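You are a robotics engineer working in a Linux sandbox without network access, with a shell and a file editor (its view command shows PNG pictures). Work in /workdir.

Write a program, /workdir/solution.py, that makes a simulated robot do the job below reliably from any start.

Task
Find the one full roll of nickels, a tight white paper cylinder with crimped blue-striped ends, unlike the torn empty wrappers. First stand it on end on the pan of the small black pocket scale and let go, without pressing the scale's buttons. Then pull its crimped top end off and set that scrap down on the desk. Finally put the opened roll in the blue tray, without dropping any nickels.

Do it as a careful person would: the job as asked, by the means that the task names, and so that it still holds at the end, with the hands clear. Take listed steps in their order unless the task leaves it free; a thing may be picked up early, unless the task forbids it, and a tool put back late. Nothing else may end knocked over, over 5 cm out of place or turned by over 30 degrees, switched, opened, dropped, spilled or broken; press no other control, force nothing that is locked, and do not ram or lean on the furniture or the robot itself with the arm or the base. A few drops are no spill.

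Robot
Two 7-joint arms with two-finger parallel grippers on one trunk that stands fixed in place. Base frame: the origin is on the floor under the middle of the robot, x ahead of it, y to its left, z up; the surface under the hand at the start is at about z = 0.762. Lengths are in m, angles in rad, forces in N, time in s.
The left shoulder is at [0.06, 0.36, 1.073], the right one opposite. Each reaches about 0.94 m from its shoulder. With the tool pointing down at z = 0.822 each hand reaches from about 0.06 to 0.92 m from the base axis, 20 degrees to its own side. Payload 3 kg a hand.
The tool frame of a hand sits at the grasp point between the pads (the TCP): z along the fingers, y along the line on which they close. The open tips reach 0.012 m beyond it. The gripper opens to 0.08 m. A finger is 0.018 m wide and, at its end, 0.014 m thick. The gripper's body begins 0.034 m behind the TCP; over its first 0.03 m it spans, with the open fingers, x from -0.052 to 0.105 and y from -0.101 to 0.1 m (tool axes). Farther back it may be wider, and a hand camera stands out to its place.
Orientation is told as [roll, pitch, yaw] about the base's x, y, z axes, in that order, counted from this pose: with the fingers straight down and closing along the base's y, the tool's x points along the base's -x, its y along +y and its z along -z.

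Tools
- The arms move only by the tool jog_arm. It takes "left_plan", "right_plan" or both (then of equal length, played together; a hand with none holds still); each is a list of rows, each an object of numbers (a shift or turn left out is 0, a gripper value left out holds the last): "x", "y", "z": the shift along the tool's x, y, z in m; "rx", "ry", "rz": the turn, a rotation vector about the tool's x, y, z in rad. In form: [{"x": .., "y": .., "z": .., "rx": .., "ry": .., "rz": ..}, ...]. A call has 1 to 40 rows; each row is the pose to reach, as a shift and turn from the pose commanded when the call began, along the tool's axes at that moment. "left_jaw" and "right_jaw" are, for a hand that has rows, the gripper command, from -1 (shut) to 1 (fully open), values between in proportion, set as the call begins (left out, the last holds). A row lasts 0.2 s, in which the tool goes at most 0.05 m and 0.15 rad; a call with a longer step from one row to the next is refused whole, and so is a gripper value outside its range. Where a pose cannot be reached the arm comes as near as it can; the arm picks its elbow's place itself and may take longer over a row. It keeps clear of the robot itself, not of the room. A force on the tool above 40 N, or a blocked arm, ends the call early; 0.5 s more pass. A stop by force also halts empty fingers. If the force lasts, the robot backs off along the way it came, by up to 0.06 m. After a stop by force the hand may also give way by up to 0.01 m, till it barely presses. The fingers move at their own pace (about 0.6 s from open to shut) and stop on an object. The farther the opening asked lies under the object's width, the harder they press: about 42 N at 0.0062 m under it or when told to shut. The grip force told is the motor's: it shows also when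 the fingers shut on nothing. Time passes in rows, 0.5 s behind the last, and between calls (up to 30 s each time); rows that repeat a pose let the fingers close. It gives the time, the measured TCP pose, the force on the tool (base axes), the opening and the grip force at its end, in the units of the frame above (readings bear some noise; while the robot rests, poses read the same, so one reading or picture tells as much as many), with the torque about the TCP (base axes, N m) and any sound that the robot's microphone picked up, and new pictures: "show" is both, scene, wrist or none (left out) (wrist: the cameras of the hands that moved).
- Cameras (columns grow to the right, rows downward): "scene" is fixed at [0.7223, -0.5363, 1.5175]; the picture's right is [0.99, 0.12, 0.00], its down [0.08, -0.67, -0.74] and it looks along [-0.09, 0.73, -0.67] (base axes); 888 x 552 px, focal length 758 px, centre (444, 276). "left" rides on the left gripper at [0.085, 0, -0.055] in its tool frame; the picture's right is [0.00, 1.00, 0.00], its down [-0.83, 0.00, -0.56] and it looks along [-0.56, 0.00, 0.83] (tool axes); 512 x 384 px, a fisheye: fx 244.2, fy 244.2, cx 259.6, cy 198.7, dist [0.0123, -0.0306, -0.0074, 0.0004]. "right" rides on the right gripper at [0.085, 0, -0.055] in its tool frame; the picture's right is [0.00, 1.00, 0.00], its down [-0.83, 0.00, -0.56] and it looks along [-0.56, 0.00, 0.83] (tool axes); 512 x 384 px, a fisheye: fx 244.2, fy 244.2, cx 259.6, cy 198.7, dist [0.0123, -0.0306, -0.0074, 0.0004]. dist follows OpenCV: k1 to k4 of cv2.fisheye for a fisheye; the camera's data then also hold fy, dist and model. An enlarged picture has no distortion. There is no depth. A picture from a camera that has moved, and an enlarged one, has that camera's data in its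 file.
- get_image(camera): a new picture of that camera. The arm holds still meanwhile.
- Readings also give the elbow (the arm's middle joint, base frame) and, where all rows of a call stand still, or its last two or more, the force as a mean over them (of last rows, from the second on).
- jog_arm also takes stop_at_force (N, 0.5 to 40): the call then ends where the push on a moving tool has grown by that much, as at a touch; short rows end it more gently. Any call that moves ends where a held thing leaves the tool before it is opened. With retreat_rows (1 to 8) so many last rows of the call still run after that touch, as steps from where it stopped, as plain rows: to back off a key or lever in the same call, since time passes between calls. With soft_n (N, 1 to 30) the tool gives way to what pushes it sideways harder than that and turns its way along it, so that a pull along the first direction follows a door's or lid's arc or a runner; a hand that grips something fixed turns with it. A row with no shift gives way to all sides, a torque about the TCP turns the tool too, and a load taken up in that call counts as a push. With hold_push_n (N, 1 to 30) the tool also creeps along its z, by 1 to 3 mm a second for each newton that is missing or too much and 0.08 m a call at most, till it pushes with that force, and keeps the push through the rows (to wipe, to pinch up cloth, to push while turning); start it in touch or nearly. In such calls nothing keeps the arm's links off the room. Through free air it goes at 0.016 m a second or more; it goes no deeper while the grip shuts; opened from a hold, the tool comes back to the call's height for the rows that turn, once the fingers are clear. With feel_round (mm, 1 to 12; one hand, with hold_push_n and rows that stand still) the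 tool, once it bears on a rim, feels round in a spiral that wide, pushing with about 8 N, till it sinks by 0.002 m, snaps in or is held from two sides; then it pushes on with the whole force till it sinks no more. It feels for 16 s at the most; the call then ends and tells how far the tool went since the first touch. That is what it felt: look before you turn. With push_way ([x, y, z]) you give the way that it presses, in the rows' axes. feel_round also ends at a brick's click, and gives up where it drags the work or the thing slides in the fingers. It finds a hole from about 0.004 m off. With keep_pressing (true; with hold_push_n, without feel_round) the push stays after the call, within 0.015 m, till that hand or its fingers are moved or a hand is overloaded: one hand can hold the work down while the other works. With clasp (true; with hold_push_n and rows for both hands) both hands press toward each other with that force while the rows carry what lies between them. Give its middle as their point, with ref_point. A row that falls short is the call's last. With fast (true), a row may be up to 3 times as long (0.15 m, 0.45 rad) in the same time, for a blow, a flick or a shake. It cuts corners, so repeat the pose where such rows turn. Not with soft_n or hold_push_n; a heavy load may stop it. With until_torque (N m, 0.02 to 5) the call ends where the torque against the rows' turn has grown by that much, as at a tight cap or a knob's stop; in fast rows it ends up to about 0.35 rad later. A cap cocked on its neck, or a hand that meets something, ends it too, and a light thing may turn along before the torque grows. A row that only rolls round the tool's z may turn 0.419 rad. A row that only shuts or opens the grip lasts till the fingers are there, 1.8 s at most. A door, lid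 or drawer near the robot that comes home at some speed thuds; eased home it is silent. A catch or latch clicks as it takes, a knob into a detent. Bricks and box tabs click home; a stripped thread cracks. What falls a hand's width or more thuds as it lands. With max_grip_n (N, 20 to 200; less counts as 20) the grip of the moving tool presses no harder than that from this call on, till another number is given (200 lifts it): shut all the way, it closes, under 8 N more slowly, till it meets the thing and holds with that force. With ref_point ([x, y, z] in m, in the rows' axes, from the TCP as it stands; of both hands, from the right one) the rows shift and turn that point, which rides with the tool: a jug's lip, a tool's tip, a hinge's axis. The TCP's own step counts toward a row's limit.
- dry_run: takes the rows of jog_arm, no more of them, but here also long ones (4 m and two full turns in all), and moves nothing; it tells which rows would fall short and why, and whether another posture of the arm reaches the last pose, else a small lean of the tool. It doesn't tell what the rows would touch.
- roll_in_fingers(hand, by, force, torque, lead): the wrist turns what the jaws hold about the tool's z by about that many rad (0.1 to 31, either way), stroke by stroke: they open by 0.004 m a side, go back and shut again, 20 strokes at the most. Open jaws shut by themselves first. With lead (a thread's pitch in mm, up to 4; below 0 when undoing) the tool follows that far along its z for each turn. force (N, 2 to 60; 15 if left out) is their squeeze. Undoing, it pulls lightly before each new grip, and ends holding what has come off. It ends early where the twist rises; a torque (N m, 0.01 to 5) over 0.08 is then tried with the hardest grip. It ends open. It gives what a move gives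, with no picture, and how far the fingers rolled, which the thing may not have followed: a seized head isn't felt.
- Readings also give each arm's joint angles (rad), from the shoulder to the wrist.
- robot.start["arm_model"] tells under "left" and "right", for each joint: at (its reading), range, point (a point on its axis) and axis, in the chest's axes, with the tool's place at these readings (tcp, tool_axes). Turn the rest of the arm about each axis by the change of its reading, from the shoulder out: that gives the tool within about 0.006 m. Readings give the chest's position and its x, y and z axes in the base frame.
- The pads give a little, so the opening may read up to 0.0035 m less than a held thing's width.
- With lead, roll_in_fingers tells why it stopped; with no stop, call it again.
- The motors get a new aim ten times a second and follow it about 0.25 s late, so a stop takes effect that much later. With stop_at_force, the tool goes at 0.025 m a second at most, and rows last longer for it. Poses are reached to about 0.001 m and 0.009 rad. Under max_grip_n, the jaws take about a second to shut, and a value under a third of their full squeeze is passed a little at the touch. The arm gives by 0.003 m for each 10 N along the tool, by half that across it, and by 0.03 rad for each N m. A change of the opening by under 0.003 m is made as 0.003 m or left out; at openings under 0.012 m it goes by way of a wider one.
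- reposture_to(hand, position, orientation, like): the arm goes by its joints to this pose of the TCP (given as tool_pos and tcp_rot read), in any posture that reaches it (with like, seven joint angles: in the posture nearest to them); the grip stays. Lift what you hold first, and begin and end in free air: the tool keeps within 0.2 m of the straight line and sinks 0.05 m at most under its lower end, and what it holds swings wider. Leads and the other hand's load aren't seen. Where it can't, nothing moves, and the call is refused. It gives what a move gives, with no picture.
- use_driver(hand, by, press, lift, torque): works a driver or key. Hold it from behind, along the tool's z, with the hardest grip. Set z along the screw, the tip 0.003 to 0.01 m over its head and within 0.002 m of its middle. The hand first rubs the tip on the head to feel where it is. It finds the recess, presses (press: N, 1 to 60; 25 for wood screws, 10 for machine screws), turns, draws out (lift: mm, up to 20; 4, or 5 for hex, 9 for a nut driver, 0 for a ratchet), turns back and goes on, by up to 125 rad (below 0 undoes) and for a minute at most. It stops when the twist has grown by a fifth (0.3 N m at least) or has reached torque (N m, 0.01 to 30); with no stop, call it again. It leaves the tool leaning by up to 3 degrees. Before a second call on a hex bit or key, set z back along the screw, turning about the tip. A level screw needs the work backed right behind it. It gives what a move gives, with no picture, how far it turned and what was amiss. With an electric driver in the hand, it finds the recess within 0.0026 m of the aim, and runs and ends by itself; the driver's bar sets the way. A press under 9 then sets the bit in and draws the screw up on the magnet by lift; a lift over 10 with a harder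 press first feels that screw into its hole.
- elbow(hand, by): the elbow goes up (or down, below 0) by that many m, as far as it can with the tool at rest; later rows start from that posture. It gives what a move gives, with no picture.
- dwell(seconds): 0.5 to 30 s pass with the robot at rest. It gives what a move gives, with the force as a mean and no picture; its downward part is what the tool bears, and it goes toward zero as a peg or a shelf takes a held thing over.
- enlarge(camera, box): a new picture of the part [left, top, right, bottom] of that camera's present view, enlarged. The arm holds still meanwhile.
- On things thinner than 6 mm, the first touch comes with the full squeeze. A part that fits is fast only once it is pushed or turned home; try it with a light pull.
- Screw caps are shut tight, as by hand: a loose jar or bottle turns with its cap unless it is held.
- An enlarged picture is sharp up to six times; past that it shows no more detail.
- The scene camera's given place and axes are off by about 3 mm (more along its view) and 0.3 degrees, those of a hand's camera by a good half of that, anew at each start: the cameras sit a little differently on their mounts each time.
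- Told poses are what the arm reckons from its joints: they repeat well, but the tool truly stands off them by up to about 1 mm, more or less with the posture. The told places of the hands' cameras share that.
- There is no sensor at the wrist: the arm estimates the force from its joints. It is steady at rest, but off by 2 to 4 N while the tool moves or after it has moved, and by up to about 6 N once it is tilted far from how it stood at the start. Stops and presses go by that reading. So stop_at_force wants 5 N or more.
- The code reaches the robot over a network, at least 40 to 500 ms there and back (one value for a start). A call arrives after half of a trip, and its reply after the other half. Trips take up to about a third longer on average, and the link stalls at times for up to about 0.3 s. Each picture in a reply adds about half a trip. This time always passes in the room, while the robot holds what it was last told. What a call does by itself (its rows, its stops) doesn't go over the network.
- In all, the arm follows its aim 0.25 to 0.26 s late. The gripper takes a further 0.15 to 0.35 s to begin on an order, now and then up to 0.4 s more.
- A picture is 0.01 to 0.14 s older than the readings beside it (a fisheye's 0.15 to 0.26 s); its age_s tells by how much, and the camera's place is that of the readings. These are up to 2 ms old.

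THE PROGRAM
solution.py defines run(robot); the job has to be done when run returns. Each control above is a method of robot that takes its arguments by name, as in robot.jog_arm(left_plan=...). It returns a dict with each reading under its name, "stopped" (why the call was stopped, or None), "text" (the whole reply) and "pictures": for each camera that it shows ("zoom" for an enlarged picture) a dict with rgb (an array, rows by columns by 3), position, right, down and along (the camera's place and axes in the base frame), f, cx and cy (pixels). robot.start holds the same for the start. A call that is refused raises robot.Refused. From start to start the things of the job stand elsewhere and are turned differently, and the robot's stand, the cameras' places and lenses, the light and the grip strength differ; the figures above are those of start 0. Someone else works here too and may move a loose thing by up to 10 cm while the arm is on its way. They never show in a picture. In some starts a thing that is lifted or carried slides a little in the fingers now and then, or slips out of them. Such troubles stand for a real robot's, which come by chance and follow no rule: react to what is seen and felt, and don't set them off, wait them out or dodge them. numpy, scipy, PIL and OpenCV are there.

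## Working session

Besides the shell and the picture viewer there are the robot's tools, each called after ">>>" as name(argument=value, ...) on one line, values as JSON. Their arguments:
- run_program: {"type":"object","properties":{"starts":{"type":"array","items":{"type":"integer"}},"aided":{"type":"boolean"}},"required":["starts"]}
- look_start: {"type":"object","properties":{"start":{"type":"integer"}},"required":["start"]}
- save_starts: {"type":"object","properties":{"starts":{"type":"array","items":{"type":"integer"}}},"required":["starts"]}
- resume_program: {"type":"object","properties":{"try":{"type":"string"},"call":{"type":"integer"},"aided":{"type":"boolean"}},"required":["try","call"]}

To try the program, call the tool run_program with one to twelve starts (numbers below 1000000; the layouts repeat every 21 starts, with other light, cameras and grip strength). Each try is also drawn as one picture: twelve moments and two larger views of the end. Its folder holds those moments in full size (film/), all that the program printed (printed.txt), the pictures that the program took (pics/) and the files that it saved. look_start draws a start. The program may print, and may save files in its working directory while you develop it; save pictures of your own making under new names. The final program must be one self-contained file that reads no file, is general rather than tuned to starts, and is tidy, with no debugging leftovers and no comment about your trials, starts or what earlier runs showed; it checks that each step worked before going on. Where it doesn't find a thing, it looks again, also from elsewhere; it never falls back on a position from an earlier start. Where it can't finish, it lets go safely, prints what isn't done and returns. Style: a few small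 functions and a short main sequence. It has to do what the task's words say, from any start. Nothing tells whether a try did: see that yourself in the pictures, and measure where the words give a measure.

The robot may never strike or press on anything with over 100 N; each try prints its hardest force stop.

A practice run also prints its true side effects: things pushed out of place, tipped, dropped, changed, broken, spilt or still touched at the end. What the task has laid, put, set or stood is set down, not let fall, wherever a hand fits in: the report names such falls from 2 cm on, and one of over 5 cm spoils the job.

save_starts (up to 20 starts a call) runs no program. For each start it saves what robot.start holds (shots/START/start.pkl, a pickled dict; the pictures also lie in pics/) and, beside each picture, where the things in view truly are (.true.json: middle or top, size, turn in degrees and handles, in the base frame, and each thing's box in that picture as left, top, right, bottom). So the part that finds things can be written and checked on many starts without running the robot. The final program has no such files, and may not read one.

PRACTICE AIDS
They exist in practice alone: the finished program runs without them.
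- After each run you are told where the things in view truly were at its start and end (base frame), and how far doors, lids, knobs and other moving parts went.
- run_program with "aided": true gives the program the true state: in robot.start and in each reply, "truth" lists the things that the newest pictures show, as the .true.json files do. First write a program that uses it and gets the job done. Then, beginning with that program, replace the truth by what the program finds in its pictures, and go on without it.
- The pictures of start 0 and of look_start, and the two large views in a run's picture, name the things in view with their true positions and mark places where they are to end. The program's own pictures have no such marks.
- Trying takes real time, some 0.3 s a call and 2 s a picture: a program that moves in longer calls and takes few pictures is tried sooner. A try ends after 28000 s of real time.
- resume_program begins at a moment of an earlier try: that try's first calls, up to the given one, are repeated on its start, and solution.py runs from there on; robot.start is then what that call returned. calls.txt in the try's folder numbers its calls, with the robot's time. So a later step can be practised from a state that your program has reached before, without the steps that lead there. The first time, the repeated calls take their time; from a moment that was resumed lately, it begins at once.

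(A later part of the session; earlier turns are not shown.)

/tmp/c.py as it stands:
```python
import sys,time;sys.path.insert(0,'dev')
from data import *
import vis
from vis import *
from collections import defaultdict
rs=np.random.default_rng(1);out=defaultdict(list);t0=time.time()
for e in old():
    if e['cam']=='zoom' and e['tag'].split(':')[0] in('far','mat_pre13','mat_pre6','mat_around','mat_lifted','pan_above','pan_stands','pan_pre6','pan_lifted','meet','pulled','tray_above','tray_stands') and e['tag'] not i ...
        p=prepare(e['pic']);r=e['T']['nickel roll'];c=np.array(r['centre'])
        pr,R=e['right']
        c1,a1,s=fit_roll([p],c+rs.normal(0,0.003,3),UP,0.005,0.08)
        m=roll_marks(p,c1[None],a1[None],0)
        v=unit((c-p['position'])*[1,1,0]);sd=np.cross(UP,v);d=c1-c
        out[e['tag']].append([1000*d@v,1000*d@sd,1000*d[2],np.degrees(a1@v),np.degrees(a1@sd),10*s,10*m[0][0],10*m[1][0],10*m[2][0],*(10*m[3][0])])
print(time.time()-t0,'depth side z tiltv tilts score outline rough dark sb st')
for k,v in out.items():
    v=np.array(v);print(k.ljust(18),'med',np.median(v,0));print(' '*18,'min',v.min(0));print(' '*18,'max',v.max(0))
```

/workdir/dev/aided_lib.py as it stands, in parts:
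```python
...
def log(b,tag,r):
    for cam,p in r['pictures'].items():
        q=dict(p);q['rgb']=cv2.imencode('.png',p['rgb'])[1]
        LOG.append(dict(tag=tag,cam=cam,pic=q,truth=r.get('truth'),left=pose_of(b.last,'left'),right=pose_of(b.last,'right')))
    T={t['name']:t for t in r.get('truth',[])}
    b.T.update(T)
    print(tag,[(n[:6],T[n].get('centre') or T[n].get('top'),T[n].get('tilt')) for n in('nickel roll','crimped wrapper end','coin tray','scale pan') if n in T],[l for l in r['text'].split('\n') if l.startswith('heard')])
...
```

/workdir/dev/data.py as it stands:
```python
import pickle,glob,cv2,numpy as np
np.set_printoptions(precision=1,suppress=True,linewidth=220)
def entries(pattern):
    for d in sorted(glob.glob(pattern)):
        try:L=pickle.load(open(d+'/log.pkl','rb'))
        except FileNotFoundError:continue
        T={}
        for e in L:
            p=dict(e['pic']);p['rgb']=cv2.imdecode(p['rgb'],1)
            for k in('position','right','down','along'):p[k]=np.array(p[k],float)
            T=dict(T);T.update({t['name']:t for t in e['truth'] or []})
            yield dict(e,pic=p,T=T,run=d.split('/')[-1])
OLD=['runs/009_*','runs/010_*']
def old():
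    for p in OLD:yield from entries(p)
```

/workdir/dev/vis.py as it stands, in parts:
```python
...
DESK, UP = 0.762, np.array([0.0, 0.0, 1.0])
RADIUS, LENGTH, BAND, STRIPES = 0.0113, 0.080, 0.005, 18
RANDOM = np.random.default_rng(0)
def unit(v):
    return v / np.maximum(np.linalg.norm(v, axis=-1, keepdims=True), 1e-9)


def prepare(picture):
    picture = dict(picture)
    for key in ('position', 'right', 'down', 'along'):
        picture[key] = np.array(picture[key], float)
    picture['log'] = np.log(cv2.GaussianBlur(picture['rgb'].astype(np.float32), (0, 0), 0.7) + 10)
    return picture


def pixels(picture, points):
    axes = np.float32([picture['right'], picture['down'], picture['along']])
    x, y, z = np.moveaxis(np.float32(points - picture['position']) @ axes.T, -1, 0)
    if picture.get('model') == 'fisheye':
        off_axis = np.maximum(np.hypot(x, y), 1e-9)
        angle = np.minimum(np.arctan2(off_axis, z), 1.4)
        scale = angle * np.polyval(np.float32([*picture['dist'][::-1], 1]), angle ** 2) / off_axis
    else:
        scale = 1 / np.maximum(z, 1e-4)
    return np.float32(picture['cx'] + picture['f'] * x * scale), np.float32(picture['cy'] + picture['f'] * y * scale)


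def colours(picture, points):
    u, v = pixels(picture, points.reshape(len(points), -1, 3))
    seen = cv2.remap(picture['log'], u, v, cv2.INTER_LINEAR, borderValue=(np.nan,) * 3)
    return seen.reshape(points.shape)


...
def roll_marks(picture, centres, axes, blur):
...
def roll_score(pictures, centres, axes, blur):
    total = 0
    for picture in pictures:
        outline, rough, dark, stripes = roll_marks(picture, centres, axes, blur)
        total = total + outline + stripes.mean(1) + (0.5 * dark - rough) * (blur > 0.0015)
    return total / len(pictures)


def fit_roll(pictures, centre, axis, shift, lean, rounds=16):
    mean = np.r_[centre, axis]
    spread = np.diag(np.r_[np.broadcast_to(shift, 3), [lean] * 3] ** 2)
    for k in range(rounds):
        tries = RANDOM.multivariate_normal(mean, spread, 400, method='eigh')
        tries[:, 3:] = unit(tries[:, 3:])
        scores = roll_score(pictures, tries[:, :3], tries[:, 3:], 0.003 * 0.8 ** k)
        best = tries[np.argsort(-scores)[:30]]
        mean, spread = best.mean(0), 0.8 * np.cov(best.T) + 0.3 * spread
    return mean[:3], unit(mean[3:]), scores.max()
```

View /workdir/dev/m.png

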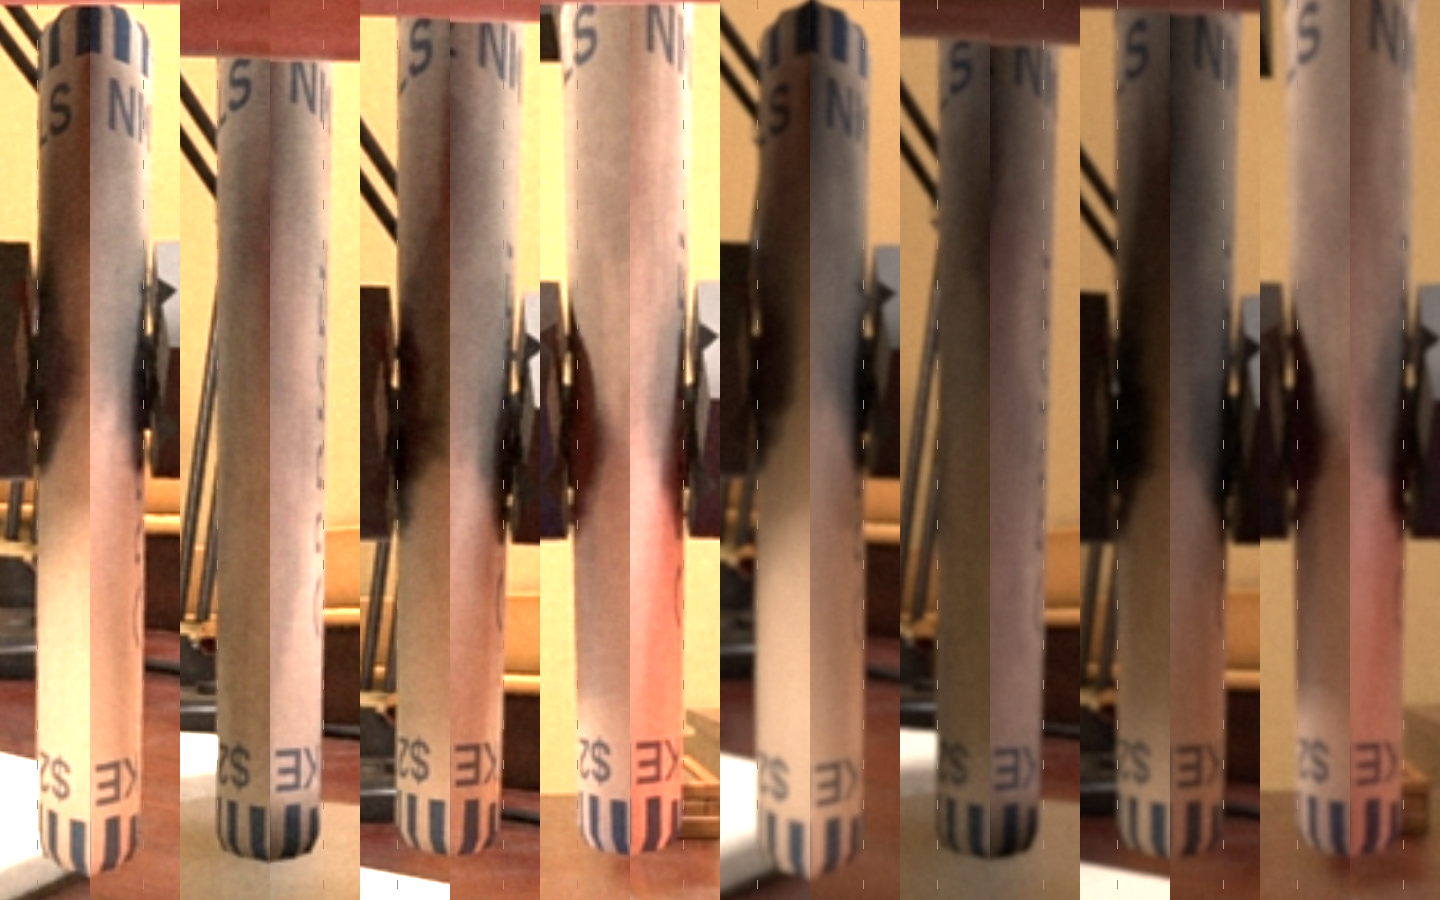

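```bash
cd /workdir && cat > /tmp/d.py <<'E'
import sys,time;sys.path.insert(0,'dev')
from data import *
import vis
from vis import *
E=[e for e in old() if e['tag'] in('pan_pre6:right','pan_stands:right','meet:left','pan_above:right') and e['cam']=='zoom']
for e in E:e['p']=prepare(e['pic'])
for R,L,Bd in[(0.0113,0.080,0.005),(0.0113,0.079,0.005),(0.0113,0.078,0.005),(0.0113,0.081,0.005),(0.0115,0.080,0.005),(0.0115,0.079,0.005),(0.0111,0.080,0.005)]:
    vis.RADIUS,vis.LENGTH,vis.BAND=R,L,Bd;o={}
    for e in E[::1]:
        p=e['p'];c=np.array(e['T']['nickel roll']['centre']);v=unit((c-p['position'])*[1,1,0])
        c1,a1,s=fit_roll([p],c,UP,0.003,0.04,rounds=18)
        o.setdefault(e['tag'],[]).append([1000*(c1-c)@v,1000*(c1-c)[2],np.degrees(a1@v),100*s])
    print(R,L,Bd,*[np.mean(v,0) for k,v in sorted(o.items())])
print(sorted(o))
E
python3 /tmp/d.py
```

```text
0.0113 0.08 0.005 [ -1.4   0.3  -1.5 148.5] [  0.5   1.    6.1 145.1] [  0.6   0.4  -2.2 153.2] [ -0.2   0.3  -2.  151. ]
0.0113 0.079 0.005 [ -2.2   0.5   0.1 148.9] [ -0.5   0.9   4.6 145.5] [ -0.4   0.6  -0.1 158.4] [ -0.9   0.6  -0.6 153.4]
0.0113 0.078 0.005 [ -2.9   0.6   2.4 146.9] [ -1.5   0.9   3.7 143.1] [ -1.9   0.7   1.3 158.6] [ -1.4   0.7   1.1 154.2]
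0.0113 0.081 0.005 [ -0.7   0.1  -3.  146.1] [  1.6   1.1   7.2 142.2] [  1.4   0.3  -4.4 144.3] [  0.    0.3  -3.7 146.8]
0.0115 0.08 0.005 [  0.7  -0.2   0.7 148.9] [  1.1   0.9   5.  143. ] [  1.9   0.2   0.3 158.7] [  1.6  -0.2  -0.1 153.3]
0.0115 0.079 0.005 [ -0.1  -0.1   3.  146.5] [  0.    0.9   4.  139.8] [  0.4   0.4   1.3 158. ] [  0.9  -0.    1.4 153.3]
0.0111 0.08 0.005 [ -3.4   0.9  -3.4 145.4] [ -0.    1.1   7.7 141.6] [ -1.3   0.7  -5.3 140.8] [ -2.5   1.1  -4.2 146.1]
['meet:left', 'pan_above:right', 'pan_pre6:right', 'pan_stands:right']
```

```bash
cd /workdir && python3 - <<'E'
s=open('dev/vis.py').read()
s=s.replace("0.0113, 0.080, 0.005, 18","0.0114, 0.0794, 0.005, 18")
s=s.replace("outline + stripes.mean(1) +","outline + np.maximum(stripes, 0.3).mean(1) +")
s=s.replace("    return np.float32(picture['cx']","    scale[y > 0.76 * z] = 1e4\n    return np.float32(picture['cx']")
s=s.replace("rounds=16","rounds=18")
open('dev/vis.py','w').write(s)
E
python3 /tmp/c.py | cut -c1-100 | tail -33
cat > /tmp/e.py <<'E'
import sys,time;sys.path.insert(0,'dev')
from data import *
from vis import *
from itertools import groupby
def cands(pics,n=8):
    xs,ys=np.arange(0.35,1.0,0.004),np.arange(-0.55,0.55,0.004)
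    C=np.stack(np.broadcast_arrays(xs[:,None],ys,DESK+LENGTH/2),-1).reshape(-1,3)
    S=np.concatenate([roll_score(pics,c,np.tile(UP,(len(c),1)),0.004) for c in np.array_split(C,12)])
    out=[]
    for k in range(n):
        i=S.argmax();out.append((C[i],S[i]));S=np.where(np.linalg.norm(C-C[i],axis=1)<0.025,-9,S)
    return out
for run,g in groupby((e for e in old() if e['tag']=='survey'),lambda e:e['run']):
    g=list(g);c=np.array(g[-1]['T']['nickel roll']['centre']);o=[]
    for pics in([e['pic'] for e in g],[g[0]['pic']],[g[2]['pic']]):
        t0=time.time();K=cands([prepare(p) for p in pics])
        k=[i for i,(q,s) in enumerate(K) if np.linalg.norm(q-c)<0.02]
        o.append((k[:1],[round(float(s),2) for q,s in K[:3]],(1000*(K[k[0]][0]-c)).round() if k else None))
    print(run,*o,round(time.time()-t0,1))
E
python3 /tmp/e.py
```

```text
mat_around:right   med [ 0.8  0.3  0.4  3.4 -3.4 14.3  8.4  4.2  4.9  7.5  3.9]
                   min [-3.1 -1.7 -1.7  2.3 -3.7 13.   8.   4.   4.8  6.9 -0.6]
                   max [ 4.4  4.8  1.3  5.1 -2.9 16.   8.7  5.5  9.7  8.1  7.8]
mat_lifted:right   med [ 1.1 -0.4  1.   4.3 -0.5 14.3  8.7  5.8  6.8  7.5  3.7]
                   min [-2.8 -2.3 -1.2  2.8 -0.9 13.5  8.1  5.6  4.5  6.9 -2.4]
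                   max [ 4.3  4.1  1.9  6.  -0.1 16.   9.   6.1  9.5  7.9  7.2]
pan_above:right    med [ 1.4  0.1  0.5  5.4  0.  13.4  7.6  6.2  9.1  7.7  3.3]
                   min [-2.2 -2.2 -0.7  3.1 -0.5 12.6  6.9  5.8  4.7  6.9 -0.6]
                   max [ 4.6  4.7  2.3 11.1  0.7 14.9  8.   6.8  9.5  8.2  6.9]
pan_stands:right   med [ 0.3  0.1  0.5 -0.2 -0.1 15.3  7.6  2.7  8.7  7.5  8. ]
                   min [-2.8 -2.5 -1.8 -1.  -0.6 14.4  7.2  2.3  8.4  6.7  6.9]
                   max [ 3.6  5.1  1.4  0.4  0.5 16.1  8.3  3.1  9.   8.4  8.5]
pan_pre6:right     med [ 0.5 -0.   0.3  0.3  0.1 15.9  7.7  2.9  7.9  8.1  8.4]
                   min [-3.  -2.8 -1.5 -0.4 -0.4 14.4  6.8  2.6  7.4  7.5  7.2]
                   max [ 4.2  4.9  1.9  1.7  0.3 16.7  8.1  3.4  8.3  8.6  9. ]
pan_lifted:right   med [ 2.8  0.2 -0.1  6.4  0.6 12.6  7.2  6.   4.1  7.7  0. ]
                   min [-1.7 -2.4 -2.7  0.7 -0.7 11.6  6.5  5.7  3.4  6.6 -0.9]
                   max [ 7.6  4.7  1.6  9.3  0.9 13.1  7.7  6.5  4.5  8.2  0.3]
meet:right         med [ 1.8 -0.4 -0.5  4.1  0.3 11.4  5.9  5.2  4.6  8.1  0. ]
                   min [-2.9 -1.8 -2.  -1.1 -0.2 10.3  5.   4.9  4.5  7.5  0. ]
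                   max [ 9.   3.8  1.  10.7  1.2 12.   6.3  5.6  7.4  8.6  0.2]
meet:left          med [-0.2 -0.   0.1  0.7  0.1 14.7  7.9  4.4  8.3  6.4  7.1]
                   min [-5.8 -2.1 -1.9 -0.5 -0.3 14.3  7.6  3.9  7.8  6.   6.8]
                   max [ 1.4  2.6  2.2  1.3  0.5 15.7  8.8  4.8  8.6  7.4  7.8]
pulled:right       med [ 1.9 -0.1 -0.6  4.1  0.1 11.5  5.9  5.5  4.7  8.1  0. ]
                   min [ 0.  -2.  -3.5  0.8 -0.5 10.4  5.   5.1  4.4  7.6 -0.1]
                   max [ 8.5  3.7  1.7  8.4  1.  12.2  6.5  5.7  6.2  8.6  0.3]
tray_above:right   med [ 2.1 -0.4 -0.3  4.9  0.  11.5  6.1  5.5  4.7  7.6  0. ]
                   min [-0.9 -2.6 -2.3 -0.5 -0.7 10.1  5.1  5.1  4.5  6.9 -0.1]
                   max [ 8.2  3.9  0.7  8.3  0.8 12.   6.8  5.9  4.8  8.3  0. ]
tray_stands:right  med [-0.7 -0.3 -0.2 -0.   0.4 10.5  5.9  3.4  2.   6.6  0.1]
                   min [-3.9 -1.8 -6.4 -3.5 -0.7  9.2  5.5  2.8  0.6 -0.5 -0.1]
                   max [ 2.6  3.7  1.9  2.2  1.2 11.2  6.8  4.1  9.4  7.7  0.9]
009_start0 ([0], [0.83, 0.74, 0.7], array([ 1., -1., -1.])) ([3], [1.31, 1.04, 1.0], array([-3., -1., -1.])) ([0], [1.12, 1.06, 1.05], array([ 1., -1., -1.])) 0.6
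009_start2 ([0], [0.84, 0.74, 0.7], array([-3.,  7., -1.])) ([0], [1.16, 0.98, 0.92], array([-3.,  7., -1.])) ([0], [1.32, 1.11, 1.1], array([ 1.,  3., -1.])) 0.6
009_start3 ([], [0.74, 0.71, 0.65], None) ([0], [1.02, 1.0, 0.99], array([-7., -3., -1.])) ([], [1.11, 1.01, 1.0], None) 0.6
009_start4 ([0], [0.89, 0.75, 0.71], array([-3., -3., -1.])) ([6], [1.11, 1.02, 1.01], array([-3.,  9., -1.])) ([2], [1.37, 1.17, 1.08], array([ 9.,  1., -1.])) 0.7
009_start5 ([1], [0.71, 0.69, 0.67], array([-3.,  7., -1.])) ([6], [1.05, 0.98, 0.97], array([-3.,  7., -1.])) ([0], [1.15, 1.06, 0.99], array([ 5., -1., -1.])) 0.6
009_start6 ([1], [0.73, 0.71, 0.69], array([ 1.,  7., -1.])) ([0], [0.99, 0.99, 0.97], array([ 1.,  3., -1.])) ([0], [1.18, 1.1, 1.1], array([ 1.,  7., -1.])) 0.6
010_start10 ([3], [0.71, 0.69, 0.69], array([-3., -1., -1.])) ([2], [0.94, 0.94, 0.93], array([-3.,  7., -1.])) ([0], [1.08, 1.02, 0.98], array([-3., -1., -1.])) 0.6
010_start11 ([2], [0.68, 0.68, 0.68], array([-7., 15., -1.])) ([1], [0.97, 0.92, 0.88], array([-7.,  7., -1.])) ([0], [1.15, 1.03, 1.02], array([ 5., -1., -1.])) 0.6
010_start12 ([0], [0.77, 0.74, 0.7], array([ 9.,  3., -1.])) ([1], [1.03, 0.98, 0.92], array([ 9.,  3., -1.])) ([0], [1.19, 1.06, 1.05], array([ 1.,  3., -1.])) 0.6
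010_start13 ([4], [0.7, 0.69, 0.68], array([ 9., -7., -1.])) ([1], [1.37, 1.19, 1.08], array([ 5.,  5., -1.])) ([], [1.13, 0.99, 0.98], None) 0.5
010_start14 ([3], [0.71, 0.69, 0.68], array([ 5.,  7., -1.])) ([1], [1.12, 1.08, 1.03], array([-7.,  3., -1.])) ([0], [1.08, 1.07, 1.03], array([ 5.,  7., -1.])) 0.6
010_start7 ([0], [0.79, 0.71, 0.7], array([ 5., -3., -1.])) ([3], [1.14, 1.13, 1.11], array([ 5., -3., -1.])) ([], [1.12, 1.01, 0.99], None) 0.6
010_start8 ([], [0.77, 0.76, 0.74], None) ([2], [1.05, 1.04, 1.02], array([ 1.,  9., -1.])) ([], [1.11, 0.99, 0.96], None) 0.6
010_start9 ([0], [0.85, 0.69, 0.68], array([ 5., -2., -1.])) ([5], [1.23, 1.09, 1.07], array([-3.,  2., -1.])) ([0], [1.1, 1.04, 1.02], array([ 5., -2., -1.])) 0.5
```

```bash
cd /workdir && cat > /tmp/f.py <<'E'
import sys,time,json;sys.path.insert(0,'dev')
from data import *
from vis import *
import vis
def feats(picture,centres,axes):
    sight = picture['position'] - centres
    side = unit(np.cross(axes, sight))
    frames = np.stack([axes, side, np.cross(side, axes)], 1)
    def at(along, across, front):
        return colours(picture, centres[:, None, None] + np.einsum('abi,kij->kabj', np.stack(np.broadcast_arrays(along[:, None], across, front), -1), frames, optimize=True))
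    m=0.004
    body=at(np.linspace(-0.036,0.036,16),np.array([-RADIUS-m,-RADIUS+m,0,RADIUS-m,RADIUS+m]),np.array([0,0,RADIUS,0,0]))
    out=body[:,:8][:,:,[0,4]].reshape(len(centres),-1,3)
    plain=np.linalg.norm(out.std(1),axis=-1)
    inside=body[:,3:-3,1:4].reshape(len(centres),-1,3)
    uni=np.linalg.norm(inside.std(1),axis=-1)
    sat=(inside[...,0]-inside[...,2]).mean(1)
    dsat=(out[...,0]-out[...,2]).mean(1)-sat
    turn=np.linspace(-1,1,7)
    r=at(np.array([-0.0372,-0.025,0.0372,0.025]),RADIUS*np.sin(turn),RADIUS*np.cos(turn)).mean(2)
    dark=r[:,[1,3],0]-r[:,[0,2],0];rb=r[...,0]-r[...,2];blue=rb[:,[1,3]]-rb[:,[0,2]]
    return np.c_[plain,uni,sat,dsat,dark,blue]
def cands(pics,n=8):
    xs,ys=np.arange(0.35,1.0,0.004),np.arange(-0.55,0.55,0.004)
    C=np.stack(np.broadcast_arrays(xs[:,None],ys,DESK+LENGTH/2),-1).reshape(-1,3)
    S=np.concatenate([roll_score(pics,c,np.tile(UP,(len(c),1)),0.004) for c in np.array_split(C,12)])
    out=[]
    for k in range(n):
        i=S.argmax();out.append(C[i]);S=np.where(np.linalg.norm(C-C[i],axis=1)<0.025,-9,S)
    return out
T={'scene':[],'right':[]};F={'scene':[],'right':[]}
for e in old():
    if e['tag']=='survey' and e['cam'] in T:
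        p=prepare(e['pic']);c=np.array(e['T']['nickel roll']['centre'])
        for q in cands([p]):
            c1,a1,s=fit_roll([p],q,UP,[0.003,0.003,0.0005],0.04,rounds=4)
            m=roll_marks(p,c1[None],a1[None],0.003)
            f=np.r_[s,m[0],m[1],m[2],feats(p,c1[None],a1[None])[0]]*10
            (T if np.linalg.norm(q-c)<0.02 else F)[e['cam']].append(f)
print('score outl rough dark | plain uni sat dsat darkb darkt blueb bluet')
for k in T:
    for n,D in(('true',T),('false',F)):
        print(k,n,len(D[k]));print(np.nanpercentile(D[k],[0,10,50,90,100],axis=0))
E
python3 /tmp/f.py
```

```text
score outl rough dark | plain uni sat dsat darkb darkt blueb bluet
scene true 14
[[ 9.4  8.3  0.8 -1.7  0.5  1.2  1.2  7.  -0.2 -0.9 -1.2 -1. ]
 [12.1  8.4  1.1  0.5  0.7  1.5  3.6  7.4  0.9 -0.6 -1.1  0.2]
 [12.9  9.1  2.3  6.4  1.2  1.9  6.1  8.   2.4  1.7 -0.4  1.7]
 [14.6  9.8  2.6  7.3  1.4  3.7  6.9 10.5  2.8  2.8  0.   2.4]
 [14.6 10.   3.2  7.8  2.1  6.2  7.7 13.1  2.9  3.4  0.3  2.6]]
scene false 98
[[ 6.4  1.8  0.2 -1.6  0.5  0.2  0.9 -3.2 -0.8 -0.5 -5.4 -5.4]
 [ 7.7  4.1  0.6  2.3  2.1  0.5  1.8 -0.6  0.3 -0.  -1.6 -3.7]
 [ 9.1  6.   2.   7.3  6.3  2.   2.9  1.   3.   3.2 -0.5 -0.2]
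 [11.5  8.2  3.7  9.7 11.9  8.5  4.7  3.1  6.2  7.5  0.4  0.8]
 [13.8 10.   5.5  9.8 16.  12.6 14.2 10.3  9.9  9.9  3.2  1.5]]
right true 10
[[10.3  6.6  1.2  4.9  0.5  0.7  5.3  6.1  1.6  1.4 -0.6  1.7]
 [10.3  6.6  1.4  5.1  0.5  0.7  5.6  6.1  1.7  1.6 -0.6  1.8]
 [10.8  6.9  1.6  5.4  0.6  0.8  6.3  6.6  1.8  1.7 -0.4  2.1]
 [11.6  7.6  1.8  6.   0.7  1.   7.   7.3  2.3  2.  -0.1  2.4]
 [12.9  8.3  1.8  7.   0.8  1.2  7.   7.5  2.6  2.7 -0.   2.5]]
right false 102
[[  6.7   5.1   0.3  -3.1   2.1   0.2  -2.8 -13.9  -2.2  -0.7  -6.7  -1.2]
 [  8.6   6.3   0.9  -0.6   3.4   0.5   3.2  -2.9  -0.4  -0.3  -2.   -0.4]
 [  9.6   7.8   1.2   0.6   6.4   1.1   4.3   2.9   0.1   0.2  -0.2  -0.1]
 [ 10.8   9.    2.6   4.2   8.8   3.2  12.5   5.1   1.6   1.2   0.1   0.4]
 [ 14.    9.7   4.1   8.6  10.7   7.7  15.3   9.9   4.8   5.7   1.8   2.3]]
```

```bash
cd /workdir && cat > dev/vis.py <<'E'
import cv2
import numpy as np

UP = np.array([0.0, 0.0, 1.0])
DESK, TRAY_FLOOR, TRAY_RIM, PAN = 0.762, 0.767, 0.790, 0.780
RADIUS, LENGTH, BAND, STRIPES = 0.0114, 0.0794, 0.005, 18
RANDOM = np.random.default_rng(0)


def unit(v):
    return v / np.maximum(np.linalg.norm(v, axis=-1, keepdims=True), 1e-9)


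def prepare(picture):
    picture = dict(picture)
    for key in ('position', 'right', 'down', 'along'):
        picture[key] = np.array(picture[key], float)
    picture['log'] = np.log(cv2.GaussianBlur(picture['rgb'].astype(np.float32), (0, 0), 0.7) + 10)
    return picture


def pixels(picture, points):
    axes = np.float32([picture['right'], picture['down'], picture['along']])
    x, y, z = np.moveaxis(np.float32(points - picture['position']) @ axes.T, -1, 0)
    if picture.get('model') == 'fisheye':
        off_axis = np.maximum(np.hypot(x, y), 1e-9)
        angle = np.minimum(np.arctan2(off_axis, z), 1.4)
        scale = angle * np.polyval(np.float32([*picture['dist'][::-1], 1]), angle ** 2) / off_axis
    else:
        scale = 1 / np.maximum(z, 1e-4)
    hidden = y > 0.78 * z
    if 'blind' in picture:
        hidden |= (y > picture['blind'][0] * z) & (y < picture['blind'][1] * z)
    scale = np.where(hidden, 1e4, scale)
    return np.float32(picture['cx'] + picture['f'] * x * scale), np.float32(picture['cy'] + picture['f'] * y * scale)


def colours(picture, points):
    u, v = pixels(picture, points.reshape(len(points), -1, 3))
    seen = cv2.remap(picture['log'], u, v, cv2.INTER_LINEAR, borderValue=(np.nan,) * 3)
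    return seen.reshape(points.shape)


def soft(values, scale):
    return np.nan_to_num(np.tanh(values / scale))


def grid(xs, ys, z):
    return np.stack(np.broadcast_arrays(np.asarray(xs)[:, None], ys, z), -1)


def climb(score, start, spread, rounds=18):
    mean, cover = start, np.diag(np.square(spread))
    for k in range(rounds):
        tries = RANDOM.multivariate_normal(mean, cover, 400, method='eigh')
        scores = score(tries, 0.003 * 0.8 ** k)
        best = tries[np.argsort(-scores)[:30]]
        mean, cover = best.mean(0), 0.8 * np.cov(best.T) + 0.3 * cover
    return mean, scores.max()


def on_roll(picture, rolls, along, across, front):
    centres, axes = rolls[:, :3], unit(rolls[:, 3:])
    side = unit(np.cross(axes, picture['position'] - centres))
    frames = np.stack([axes, side, np.cross(side, axes)], 1)
    local = np.stack(np.broadcast_arrays(along[:, None], across, front), -1)
    points = centres[:, None] + local.reshape(-1, 3) @ frames
    return colours(picture, points).reshape(len(rolls), *local.shape)


def roll_outline(picture, rolls, margin):
    across = np.array([-RADIUS - margin, RADIUS + margin, -RADIUS + margin, RADIUS - margin])
    seen = on_roll(picture, rolls, np.linspace(-0.036, 0.036, 16), across, 0)
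    outside, inside = seen[:, :, :2], seen[:, :, 2:]
    return np.sqrt(soft(np.linalg.norm(outside - inside, axis=-1), 0.6).mean(1).prod(1)), outside, inside


def roll_bands(picture, rolls, margin):
    turn = np.linspace(-2.5, 2.5, 20, endpoint=False) * 2 * np.pi / STRIPES
    inset = np.array([BAND / 2, BAND - min(margin, 0.002), BAND + margin, 0.014])
    along = np.r_[inset - LENGTH / 2, LENGTH / 2 - inset]
    rings = on_roll(picture, rolls, along, RADIUS * np.sin(turn), RADIUS * np.cos(turn))[..., 0].reshape(-1, 2, 4, 20)
    wave = np.abs(rings @ np.exp(1j * STRIPES * turn)) / 10
    purity = np.nan_to_num(wave / (np.sqrt(2) * rings.std(-1) + 0.05))
    level = rings.mean(-1)
    return purity[..., :3] @ [0.5, 0.5, -0.5], soft(level[..., 3] - level[..., 0], 0.3).mean(1)


def roll_likeness(picture, rolls):
    outline, outside, inside = roll_outline(picture, rolls, 0.004)
    mottled = sum(np.linalg.norm(part.reshape(len(rolls), -1, 3).std(1), axis=-1) for part in (outside[:, :8], inside[:, 3:-3]))
    return outline - np.tanh(np.nan_to_num(mottled, nan=9) / 0.8)


def fit_roll(picture, roll, shift=0.005, lean=0.07):
    pixel = np.linalg.norm(roll[:3] - picture['position']) / picture['f']

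    def score(rolls, blur):
        margin = max(blur, 1.3 * pixel)
        stripes, dark = roll_bands(picture, rolls, margin)
        return roll_outline(picture, rolls, margin)[0] + np.maximum(stripes, 0.3).mean(1) + 0.5 * dark * (blur > 0.0015)

    roll, _ = climb(score, roll, [shift] * 3 + [lean] * 3)
    roll = np.r_[roll[:3], unit(roll[3:])]
    return roll, roll_outline(picture, roll[None], 1.3 * pixel + 0.0003)[0][0], roll_bands(picture, roll[None], 1.3 * pixel)[0][0]


def roll_candidates(picture, count=6):
    centres = grid(np.arange(0.35, 1.0, 0.003), np.arange(-0.55, 0.55, 0.003), DESK + LENGTH / 2).reshape(-1, 3)
    rolls = np.c_[centres, np.tile(UP, (len(centres), 1))]
    scores = np.concatenate([roll_likeness(picture, part) for part in np.array_split(rolls, len(rolls) // 5000 + 1)])
    for _ in range(count):
        best = rolls[scores.argmax()]
        yield best, scores.max()
        scores[np.linalg.norm(rolls[:, :3] - best[:3], axis=1) < 0.025] = -np.inf


def placed(places, points):
    """Points of a flat thing's own frame, at each place (x, y, yaw)."""
    points = np.asarray(points)
    flat = (places[:, :1] + 1j * places[:, 1:2]) + np.exp(1j * places[:, 2:]) * (points[:, 0] + 1j * points[:, 1])
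    return np.stack(np.broadcast_arrays(flat.real, flat.imag, points[:, 2]), -1)


def border(half_x, half_y, z):
    steps = np.linspace(-0.8, 0.8, 6)
    return [(half_x * a, half_y * b, z) for s in steps for a, b in ((s, -1), (s, 1), (-1, s), (1, s))]


def blue(seen):
    return np.clip(np.nan_to_num(seen[..., 2] - seen[..., 0] - 0.2) / 0.25, 0, 1)


def green(seen):
    return np.clip(np.nan_to_num(seen[..., 1] - np.maximum(seen[..., 0], seen[..., 2])) / 0.12, 0, 1)


def tray_score(picture, places, blur):
    inside, outside, floor = (blue(colours(picture, placed(places, border(0.065 + m, 0.05 + m, TRAY_RIM))))
                              for m in (-0.002 - blur, 0.002 + blur, -0.025))
    return 0.8 * (inside * (1 - outside)).mean(1) + 0.2 * floor.mean(1)


def scale_score(picture, places, blur):
    def seen(points):
        return colours(picture, placed(places, points))
    button = green(seen([(-0.072 + a, 0.028 + b, 0.775) for a in (-0.003, 0.003) for b in (-0.004, 0.004)])).mean(1)
    display = seen([(a, b, 0.774) for a in (-0.054, -0.064, -0.044) for b in (-0.015, 0, 0.015)])[..., 1].reshape(-1, 3, 3)
    display = soft(display[:, 0] - display[:, 1:].max(1), 0.3).mean(1)
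    inside, outside = (seen(border(0.034 + m, 0.034 + m, PAN))[..., 1] for m in (-0.002 - blur, 0.002))
    return (button + display + soft(inside - outside, 0.3).mean(1)) / 3


def fit_flat(picture, score, colour, mark, near=None):
    points = grid(np.arange(0.3, 1.0, 0.002), np.arange(-0.55, 0.55, 0.002), 0.778)
    strength = cv2.blur(colour(colours(picture, points)), (3, 3))
    spots = points[strength > 0.5][:, :2]
    if near is not None:
        spots = spots[np.linalg.norm(spots - near[:2], axis=1) < 0.2]
    if not len(spots):
        return None, 0
    places = np.c_[spots[RANDOM.integers(len(spots), size=20000)], RANDOM.uniform(-np.pi, np.pi, 20000)]
    places[:, :2] = placed(places, [(-mark[0], -mark[1], 0)])[:, 0, :2]
    start = places[score(picture, places, 0.004).argmax()]
    return climb(lambda tries, blur: score(picture, tries, blur), start, [0.004, 0.004, 0.08], 8)
E
cat > /tmp/g.py <<'E'
import sys,time;sys.path.insert(0,'dev')
from data import *
from vis import *
from collections import defaultdict
rs=np.random.default_rng(1);out=defaultdict(list);t0=time.time()
for e in old():
    if e['cam']=='zoom' and e['tag'] in('mat_lifted:right','pan_above:right','pan_lifted:right','meet:right','pulled:right','tray_above:right'):
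      for blind in(None,(0.2,0.6),(0.25,0.55)):
        p=prepare(e['pic']);r=e['T']['nickel roll'];c=np.array(r['centre'])
        if blind:p['blind']=blind
        q,o,s=fit_roll(p,np.r_[c+rs.normal(0,0.003,3),UP])
        v=unit((c-p['position'])*[1,1,0]);sd=np.cross(UP,v);d=q[:3]-c;a1=q[3:]
        out[e['tag'],blind].append([1000*d@v,1000*d[2],np.degrees(a1@v),10*o,*(10*s)])
for k,v in out.items():
    v=np.array(v);print(str(k).ljust(36),np.median(v,0),v.min(0),v.max(0))
E
python3 /tmp/g.py
cat > /tmp/h.py <<'E'
import sys,time;sys.path.insert(0,'dev')
from data import *
from vis import *
from collections import defaultdict
out=defaultdict(list)
for e in old():
    if e['cam']!='zoom' and e['tag'] in('survey','pan_above','tray','tray_above'):
        p=prepare(e['pic']);T=e['T'];k=(e['tag'],e['cam'])
        for n,sc,col,mark in(('coin tray',tray_score,blue,(0,0)),('scale pan',scale_score,green,(-0.072,0.028))):
            q,s=fit_flat(p,sc,col,mark);c=np.array(T[n].get('centre') or T[n]['top'])
            out[n,k].append('%d/%d'%(100*s,-1 if q is None else 1000*np.linalg.norm(q[:2]-c[:2])))
        if e['tag']=='survey':
            K=list(roll_candidates(p));c=np.array(T['nickel roll']['centre'])
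            i=[i for i,(q,s) in enumerate(K) if np.linalg.norm(q[:3]-c)<0.025]
            out['roll',k].append('%s:%d,%d'%(i[0] if i else '-',100*K[0][1],100*K[1][1]))
for k in sorted(out):print(k,' '.join(out[k]))
E
python3 /tmp/h.py
```

```text
('mat_lifted:right', None)           [0.4 0.9 4.1 8.7 7.5 6.9] [-3.2 -1.2  3.   8.1  6.7  3.6] [4.  2.3 4.9 9.1 7.9 7.5]
('mat_lifted:right', (0.2, 0.6))     [0.2 1.1 3.6 4.6 7.4 7.1] [-3.5 -1.2  2.2  4.3  7.  -0.1] [4.  2.2 4.7 5.3 8.1 7.7]
('mat_lifted:right', (0.25, 0.55))   [0.3 1.1 3.9 5.8 7.4 7. ] [-3.8 -1.2  2.2  5.2  6.8 -3.2] [4.  2.2 5.1 6.4 8.  7.6]
('pan_above:right', None)            [0.4 0.6 5.  7.9 7.6 6.1] [-1.9 -0.7  3.2  7.5  7.   3.2] [4.1 1.9 6.7 8.7 8.4 7.1]
('pan_above:right', (0.2, 0.6))      [0.1 0.7 4.4 4.4 7.6 6.3] [-4.6 -0.7  1.8  4.1  7.   0. ] [4.1 2.2 6.7 5.1 8.3 7.3]
('pan_above:right', (0.25, 0.55))    [0.1 0.6 4.7 5.4 7.7 6.2] [-3.3 -0.7  2.7  5.   6.9 -3. ] [4.2 2.5 6.9 6.1 8.4 7.3]
('pan_lifted:right', None)           [ 2.8 -0.   5.7  7.6  7.7  0. ] [-1.6 -2.7  1.6  7.1  6.6 -0.3] [7.7 1.5 9.3 8.1 8.2 1.7]
('pan_lifted:right', (0.2, 0.6))     [1.8 0.3 3.1 4.  7.8 0. ] [-2.  -1.8  1.   3.5  6.7 -1.4] [5.9 1.5 9.2 4.7 8.4 0. ]
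('pan_lifted:right', (0.25, 0.55))   [1.2 0.1 5.3 4.9 7.8 0. ] [-1.9 -2.   1.2  4.5  6.6 -1.3] [6.2 1.5 6.8 5.6 8.3 0. ]
('meet:right', None)                 [ 1.8 -0.3  2.4  6.2  8.2  0. ] [-2.4 -2.  -0.6  5.5  7.7  0. ] [5.6 1.7 5.8 6.9 8.7 0.3]
('meet:right', (0.2, 0.6))           [0.8 0.1 1.2 2.9 8.2 0. ] [-1.8 -2.  -1.8  2.4  7.5  0. ] [5.7 1.1 4.7 3.4 8.6 0. ]
('meet:right', (0.25, 0.55))         [0.3 0.  1.3 4.  8.2 0. ] [-1.4 -2.  -1.5  3.3  7.5 -1.3] [4.6 1.7 4.7 4.3 8.6 0. ]
('pulled:right', None)               [ 1.9 -0.1  3.5  6.4  8.   0. ] [-0.8 -3.5  1.8  5.8  7.6  0. ] [6.5 1.6 8.4 7.1 8.6 0.3]
('pulled:right', (0.2, 0.6))         [1.6 0.3 2.9 3.1 8.1 0. ] [-0.7 -1.9  0.4  2.7  7.4  0. ] [5.9 1.5 4.9 3.4 8.6 0. ]
('pulled:right', (0.25, 0.55))       [0.9 0.3 2.6 4.1 8.  0. ] [-0.6 -1.8  0.6  3.8  7.5  0. ] [5.9 1.5 3.6 4.6 8.6 0. ]
('tray_above:right', None)           [1.7 0.1 3.9 6.6 7.6 0. ] [-1.7 -1.5 -1.1  6.   7.3 -0.3] [8.3 0.7 8.3 7.6 8.3 0. ]
('tray_above:right', (0.2, 0.6))     [1.4 0.1 3.8 3.2 7.8 0. ] [-1.5 -1.4 -0.1  2.9  7.4 -0.2] [4.9 1.3 5.5 4.3 8.5 0. ]
('tray_above:right', (0.25, 0.55))   [1.6 0.2 3.7 4.3 7.7 0. ] [-1.7 -2.  -1.3  3.7  7.3 -0.1] [6.7 0.7 5.9 5.1 8.5 0. ]
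('coin tray', ('pan_above', 'left')) 55/10 53/2 55/5 51/9 56/16 57/9 62/8 51/12 53/7 54/5 54/6 57/9 60/10 55/17
('coin tray', ('pan_above', 'right')) 0/-1 0/-1 0/-1 0/-1 0/-1 0/-1 0/-1 0/-1 0/-1 0/-1 0/-1 0/-1 0/-1 0/-1
('coin tray', ('survey', 'left')) 73/4 59/6 65/3 58/10 56/11 54/2 83/4 58/5 56/9 65/2 55/4 64/4 65/5 57/10
('coin tray', ('survey', 'right')) 74/3 82/2 59/1 54/1 51/3 85/5 60/4 77/4 53/3 58/4 60/4 64/5 54/2 55/0
('coin tray', ('survey', 'scene')) 85/4 96/7 67/8 51/2 75/3 73/4 100/1 98/3 83/10 77/9 54/5 85/6 57/5 66/5
('coin tray', ('tray', 'left')) 51/5 48/1 34/10 20/5 38/16 52/5 56/3 51/4 35/8 60/4 40/7 55/8 49/0 43/1
('coin tray', ('tray', 'right')) 47/8 1/85 27/68 0/-1 0/-1 76/3 44/9 43/19 9/55 57/3 30/6 65/4 26/54 27/6
('coin tray', ('tray', 'scene')) 21/44 68/6 25/14 52/6 50/3 43/1 42/0 49/5 31/24 62/9 4/49 67/5 30/1 10/71
('coin tray', ('tray_above', 'right')) 50/14 54/14 51/14 54/13 57/13 60/1 48/22 51/19 48/7 53/5 55/13 59/7 49/17 47/7
('roll', ('survey', 'left')) -:61,47 -:68,56 -:63,48 4:57,53 -:62,51 -:66,56 -:68,64 -:72,62 -:72,63 -:23,18 -:65,56 1:34,22 -:51,30 -:66,55
('roll', ('survey', 'right')) 0:57,41 0:67,47 -:18,16 2:53,48 0:62,45 0:59,48 0:54,37 0:54,37 0:57,45 -:22,20 0:52,39 -:25,20 -:22,19 0:57,43
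('roll', ('survey', 'scene')) 0:59,41 0:58,34 0:56,29 0:59,31 0:60,44 0:59,32 0:57,28 0:53,28 0:54,32 0:52,44 0:69,41 0:46,33 0:61,41 0:74,68
('scale pan', ('pan_above', 'left')) 82/6 78/6 82/0 73/3 85/7 90/4 88/2 87/5 86/4 89/4 90/2 85/3 89/1 77/9
('scale pan', ('pan_above', 'right')) 91/3 90/1 92/1 92/1 89/2 93/4 94/1 90/3 90/1 90/1 90/2 88/3 90/1 89/4
('scale pan', ('survey', 'left')) 91/4 93/3 89/1 90/4 93/5 90/0 88/2 91/4 88/2 94/5 91/3 89/3 92/1 94/7
('scale pan', ('survey', 'right')) 85/4 87/1 86/2 85/0 85/3 88/4 87/10 84/7 87/2 84/6 86/4 83/6 85/10 83/5
('scale pan', ('survey', 'scene')) 89/6 84/7 56/3 88/0 89/3 91/2 89/1 87/3 86/9 98/6 91/6 95/6 81/4 93/4
('scale pan', ('tray', 'left')) 87/3 87/3 86/2 86/5 92/5 92/0 88/3 91/6 89/4 91/5 88/3 88/4 90/1 94/8
('scale pan', ('tray', 'right')) 75/17 77/13 66/5 79/10 79/10 77/4 72/16 75/13 65/8 56/11 75/9 62/6 61/14 70/13
('scale pan', ('tray', 'scene')) 88/6 83/8 58/2 89/1 88/3 92/2 89/1 87/3 85/8 98/6 92/6 95/6 81/4 93/4
('scale pan', ('tray_above', 'right')) 46/18 48/28 0/-1 46/25 0/-1 65/5 64/27 60/24 0/-1 0/-1 58/18 51/8 0/-1 47/25
```

```bash
cd /workdir && cat > /tmp/b.py <<'E'
import sys;sys.path.insert(0,'dev')
from data import *
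from vis import *
ims=[]
for e in entries('runs/010_start1[0-2]'):
    if (e['tag'],e['cam']) in(('survey','left'),('survey','right'),('survey','scene'),('tray','left'),('tray_above','right')):
        p=prepare(e['pic']);t=e['T']['coin tray'];q=np.r_[t['centre'][:2],np.radians(t['yaw'])]
        g=grid(np.arange(-0.09,0.09,0.0006),np.arange(-0.075,0.075,0.0006),TRAY_RIM)
        P=placed(q[None],g.reshape(-1,3)).reshape(g.shape)
        u,w=pixels(p,P);im=cv2.remap(p['rgb'],u,w,1)[...,::-1].copy()
        b=(blue(colours(p,P))*255).astype(np.uint8);cs,_=cv2.findContours((b>128).astype(np.uint8),0,1);cv2.drawContours(im,cs,-1,(0,255,255))
        cv2.rectangle(im,(int(0.025/0.0006),int(0.025/0.0006)),(int(0.125/0.0006),int(0.155/0.0006)),(0,255,0))
        ims.append(im)
print(t)
cv2.imwrite('dev/m.png',np.vstack([np.hstack(ims[i:i+5]) for i in(0,5,10)]))
E
python3 /tmp/b.py
```

```text
{'name': 'coin tray', 'centre': [0.548, -0.111, 0.776], 'size': [0.13, 0.1, 0.026], 'yaw': 49.0, 'tilt': 0, 'foot_top_z': [0.763, 0.79]}
```

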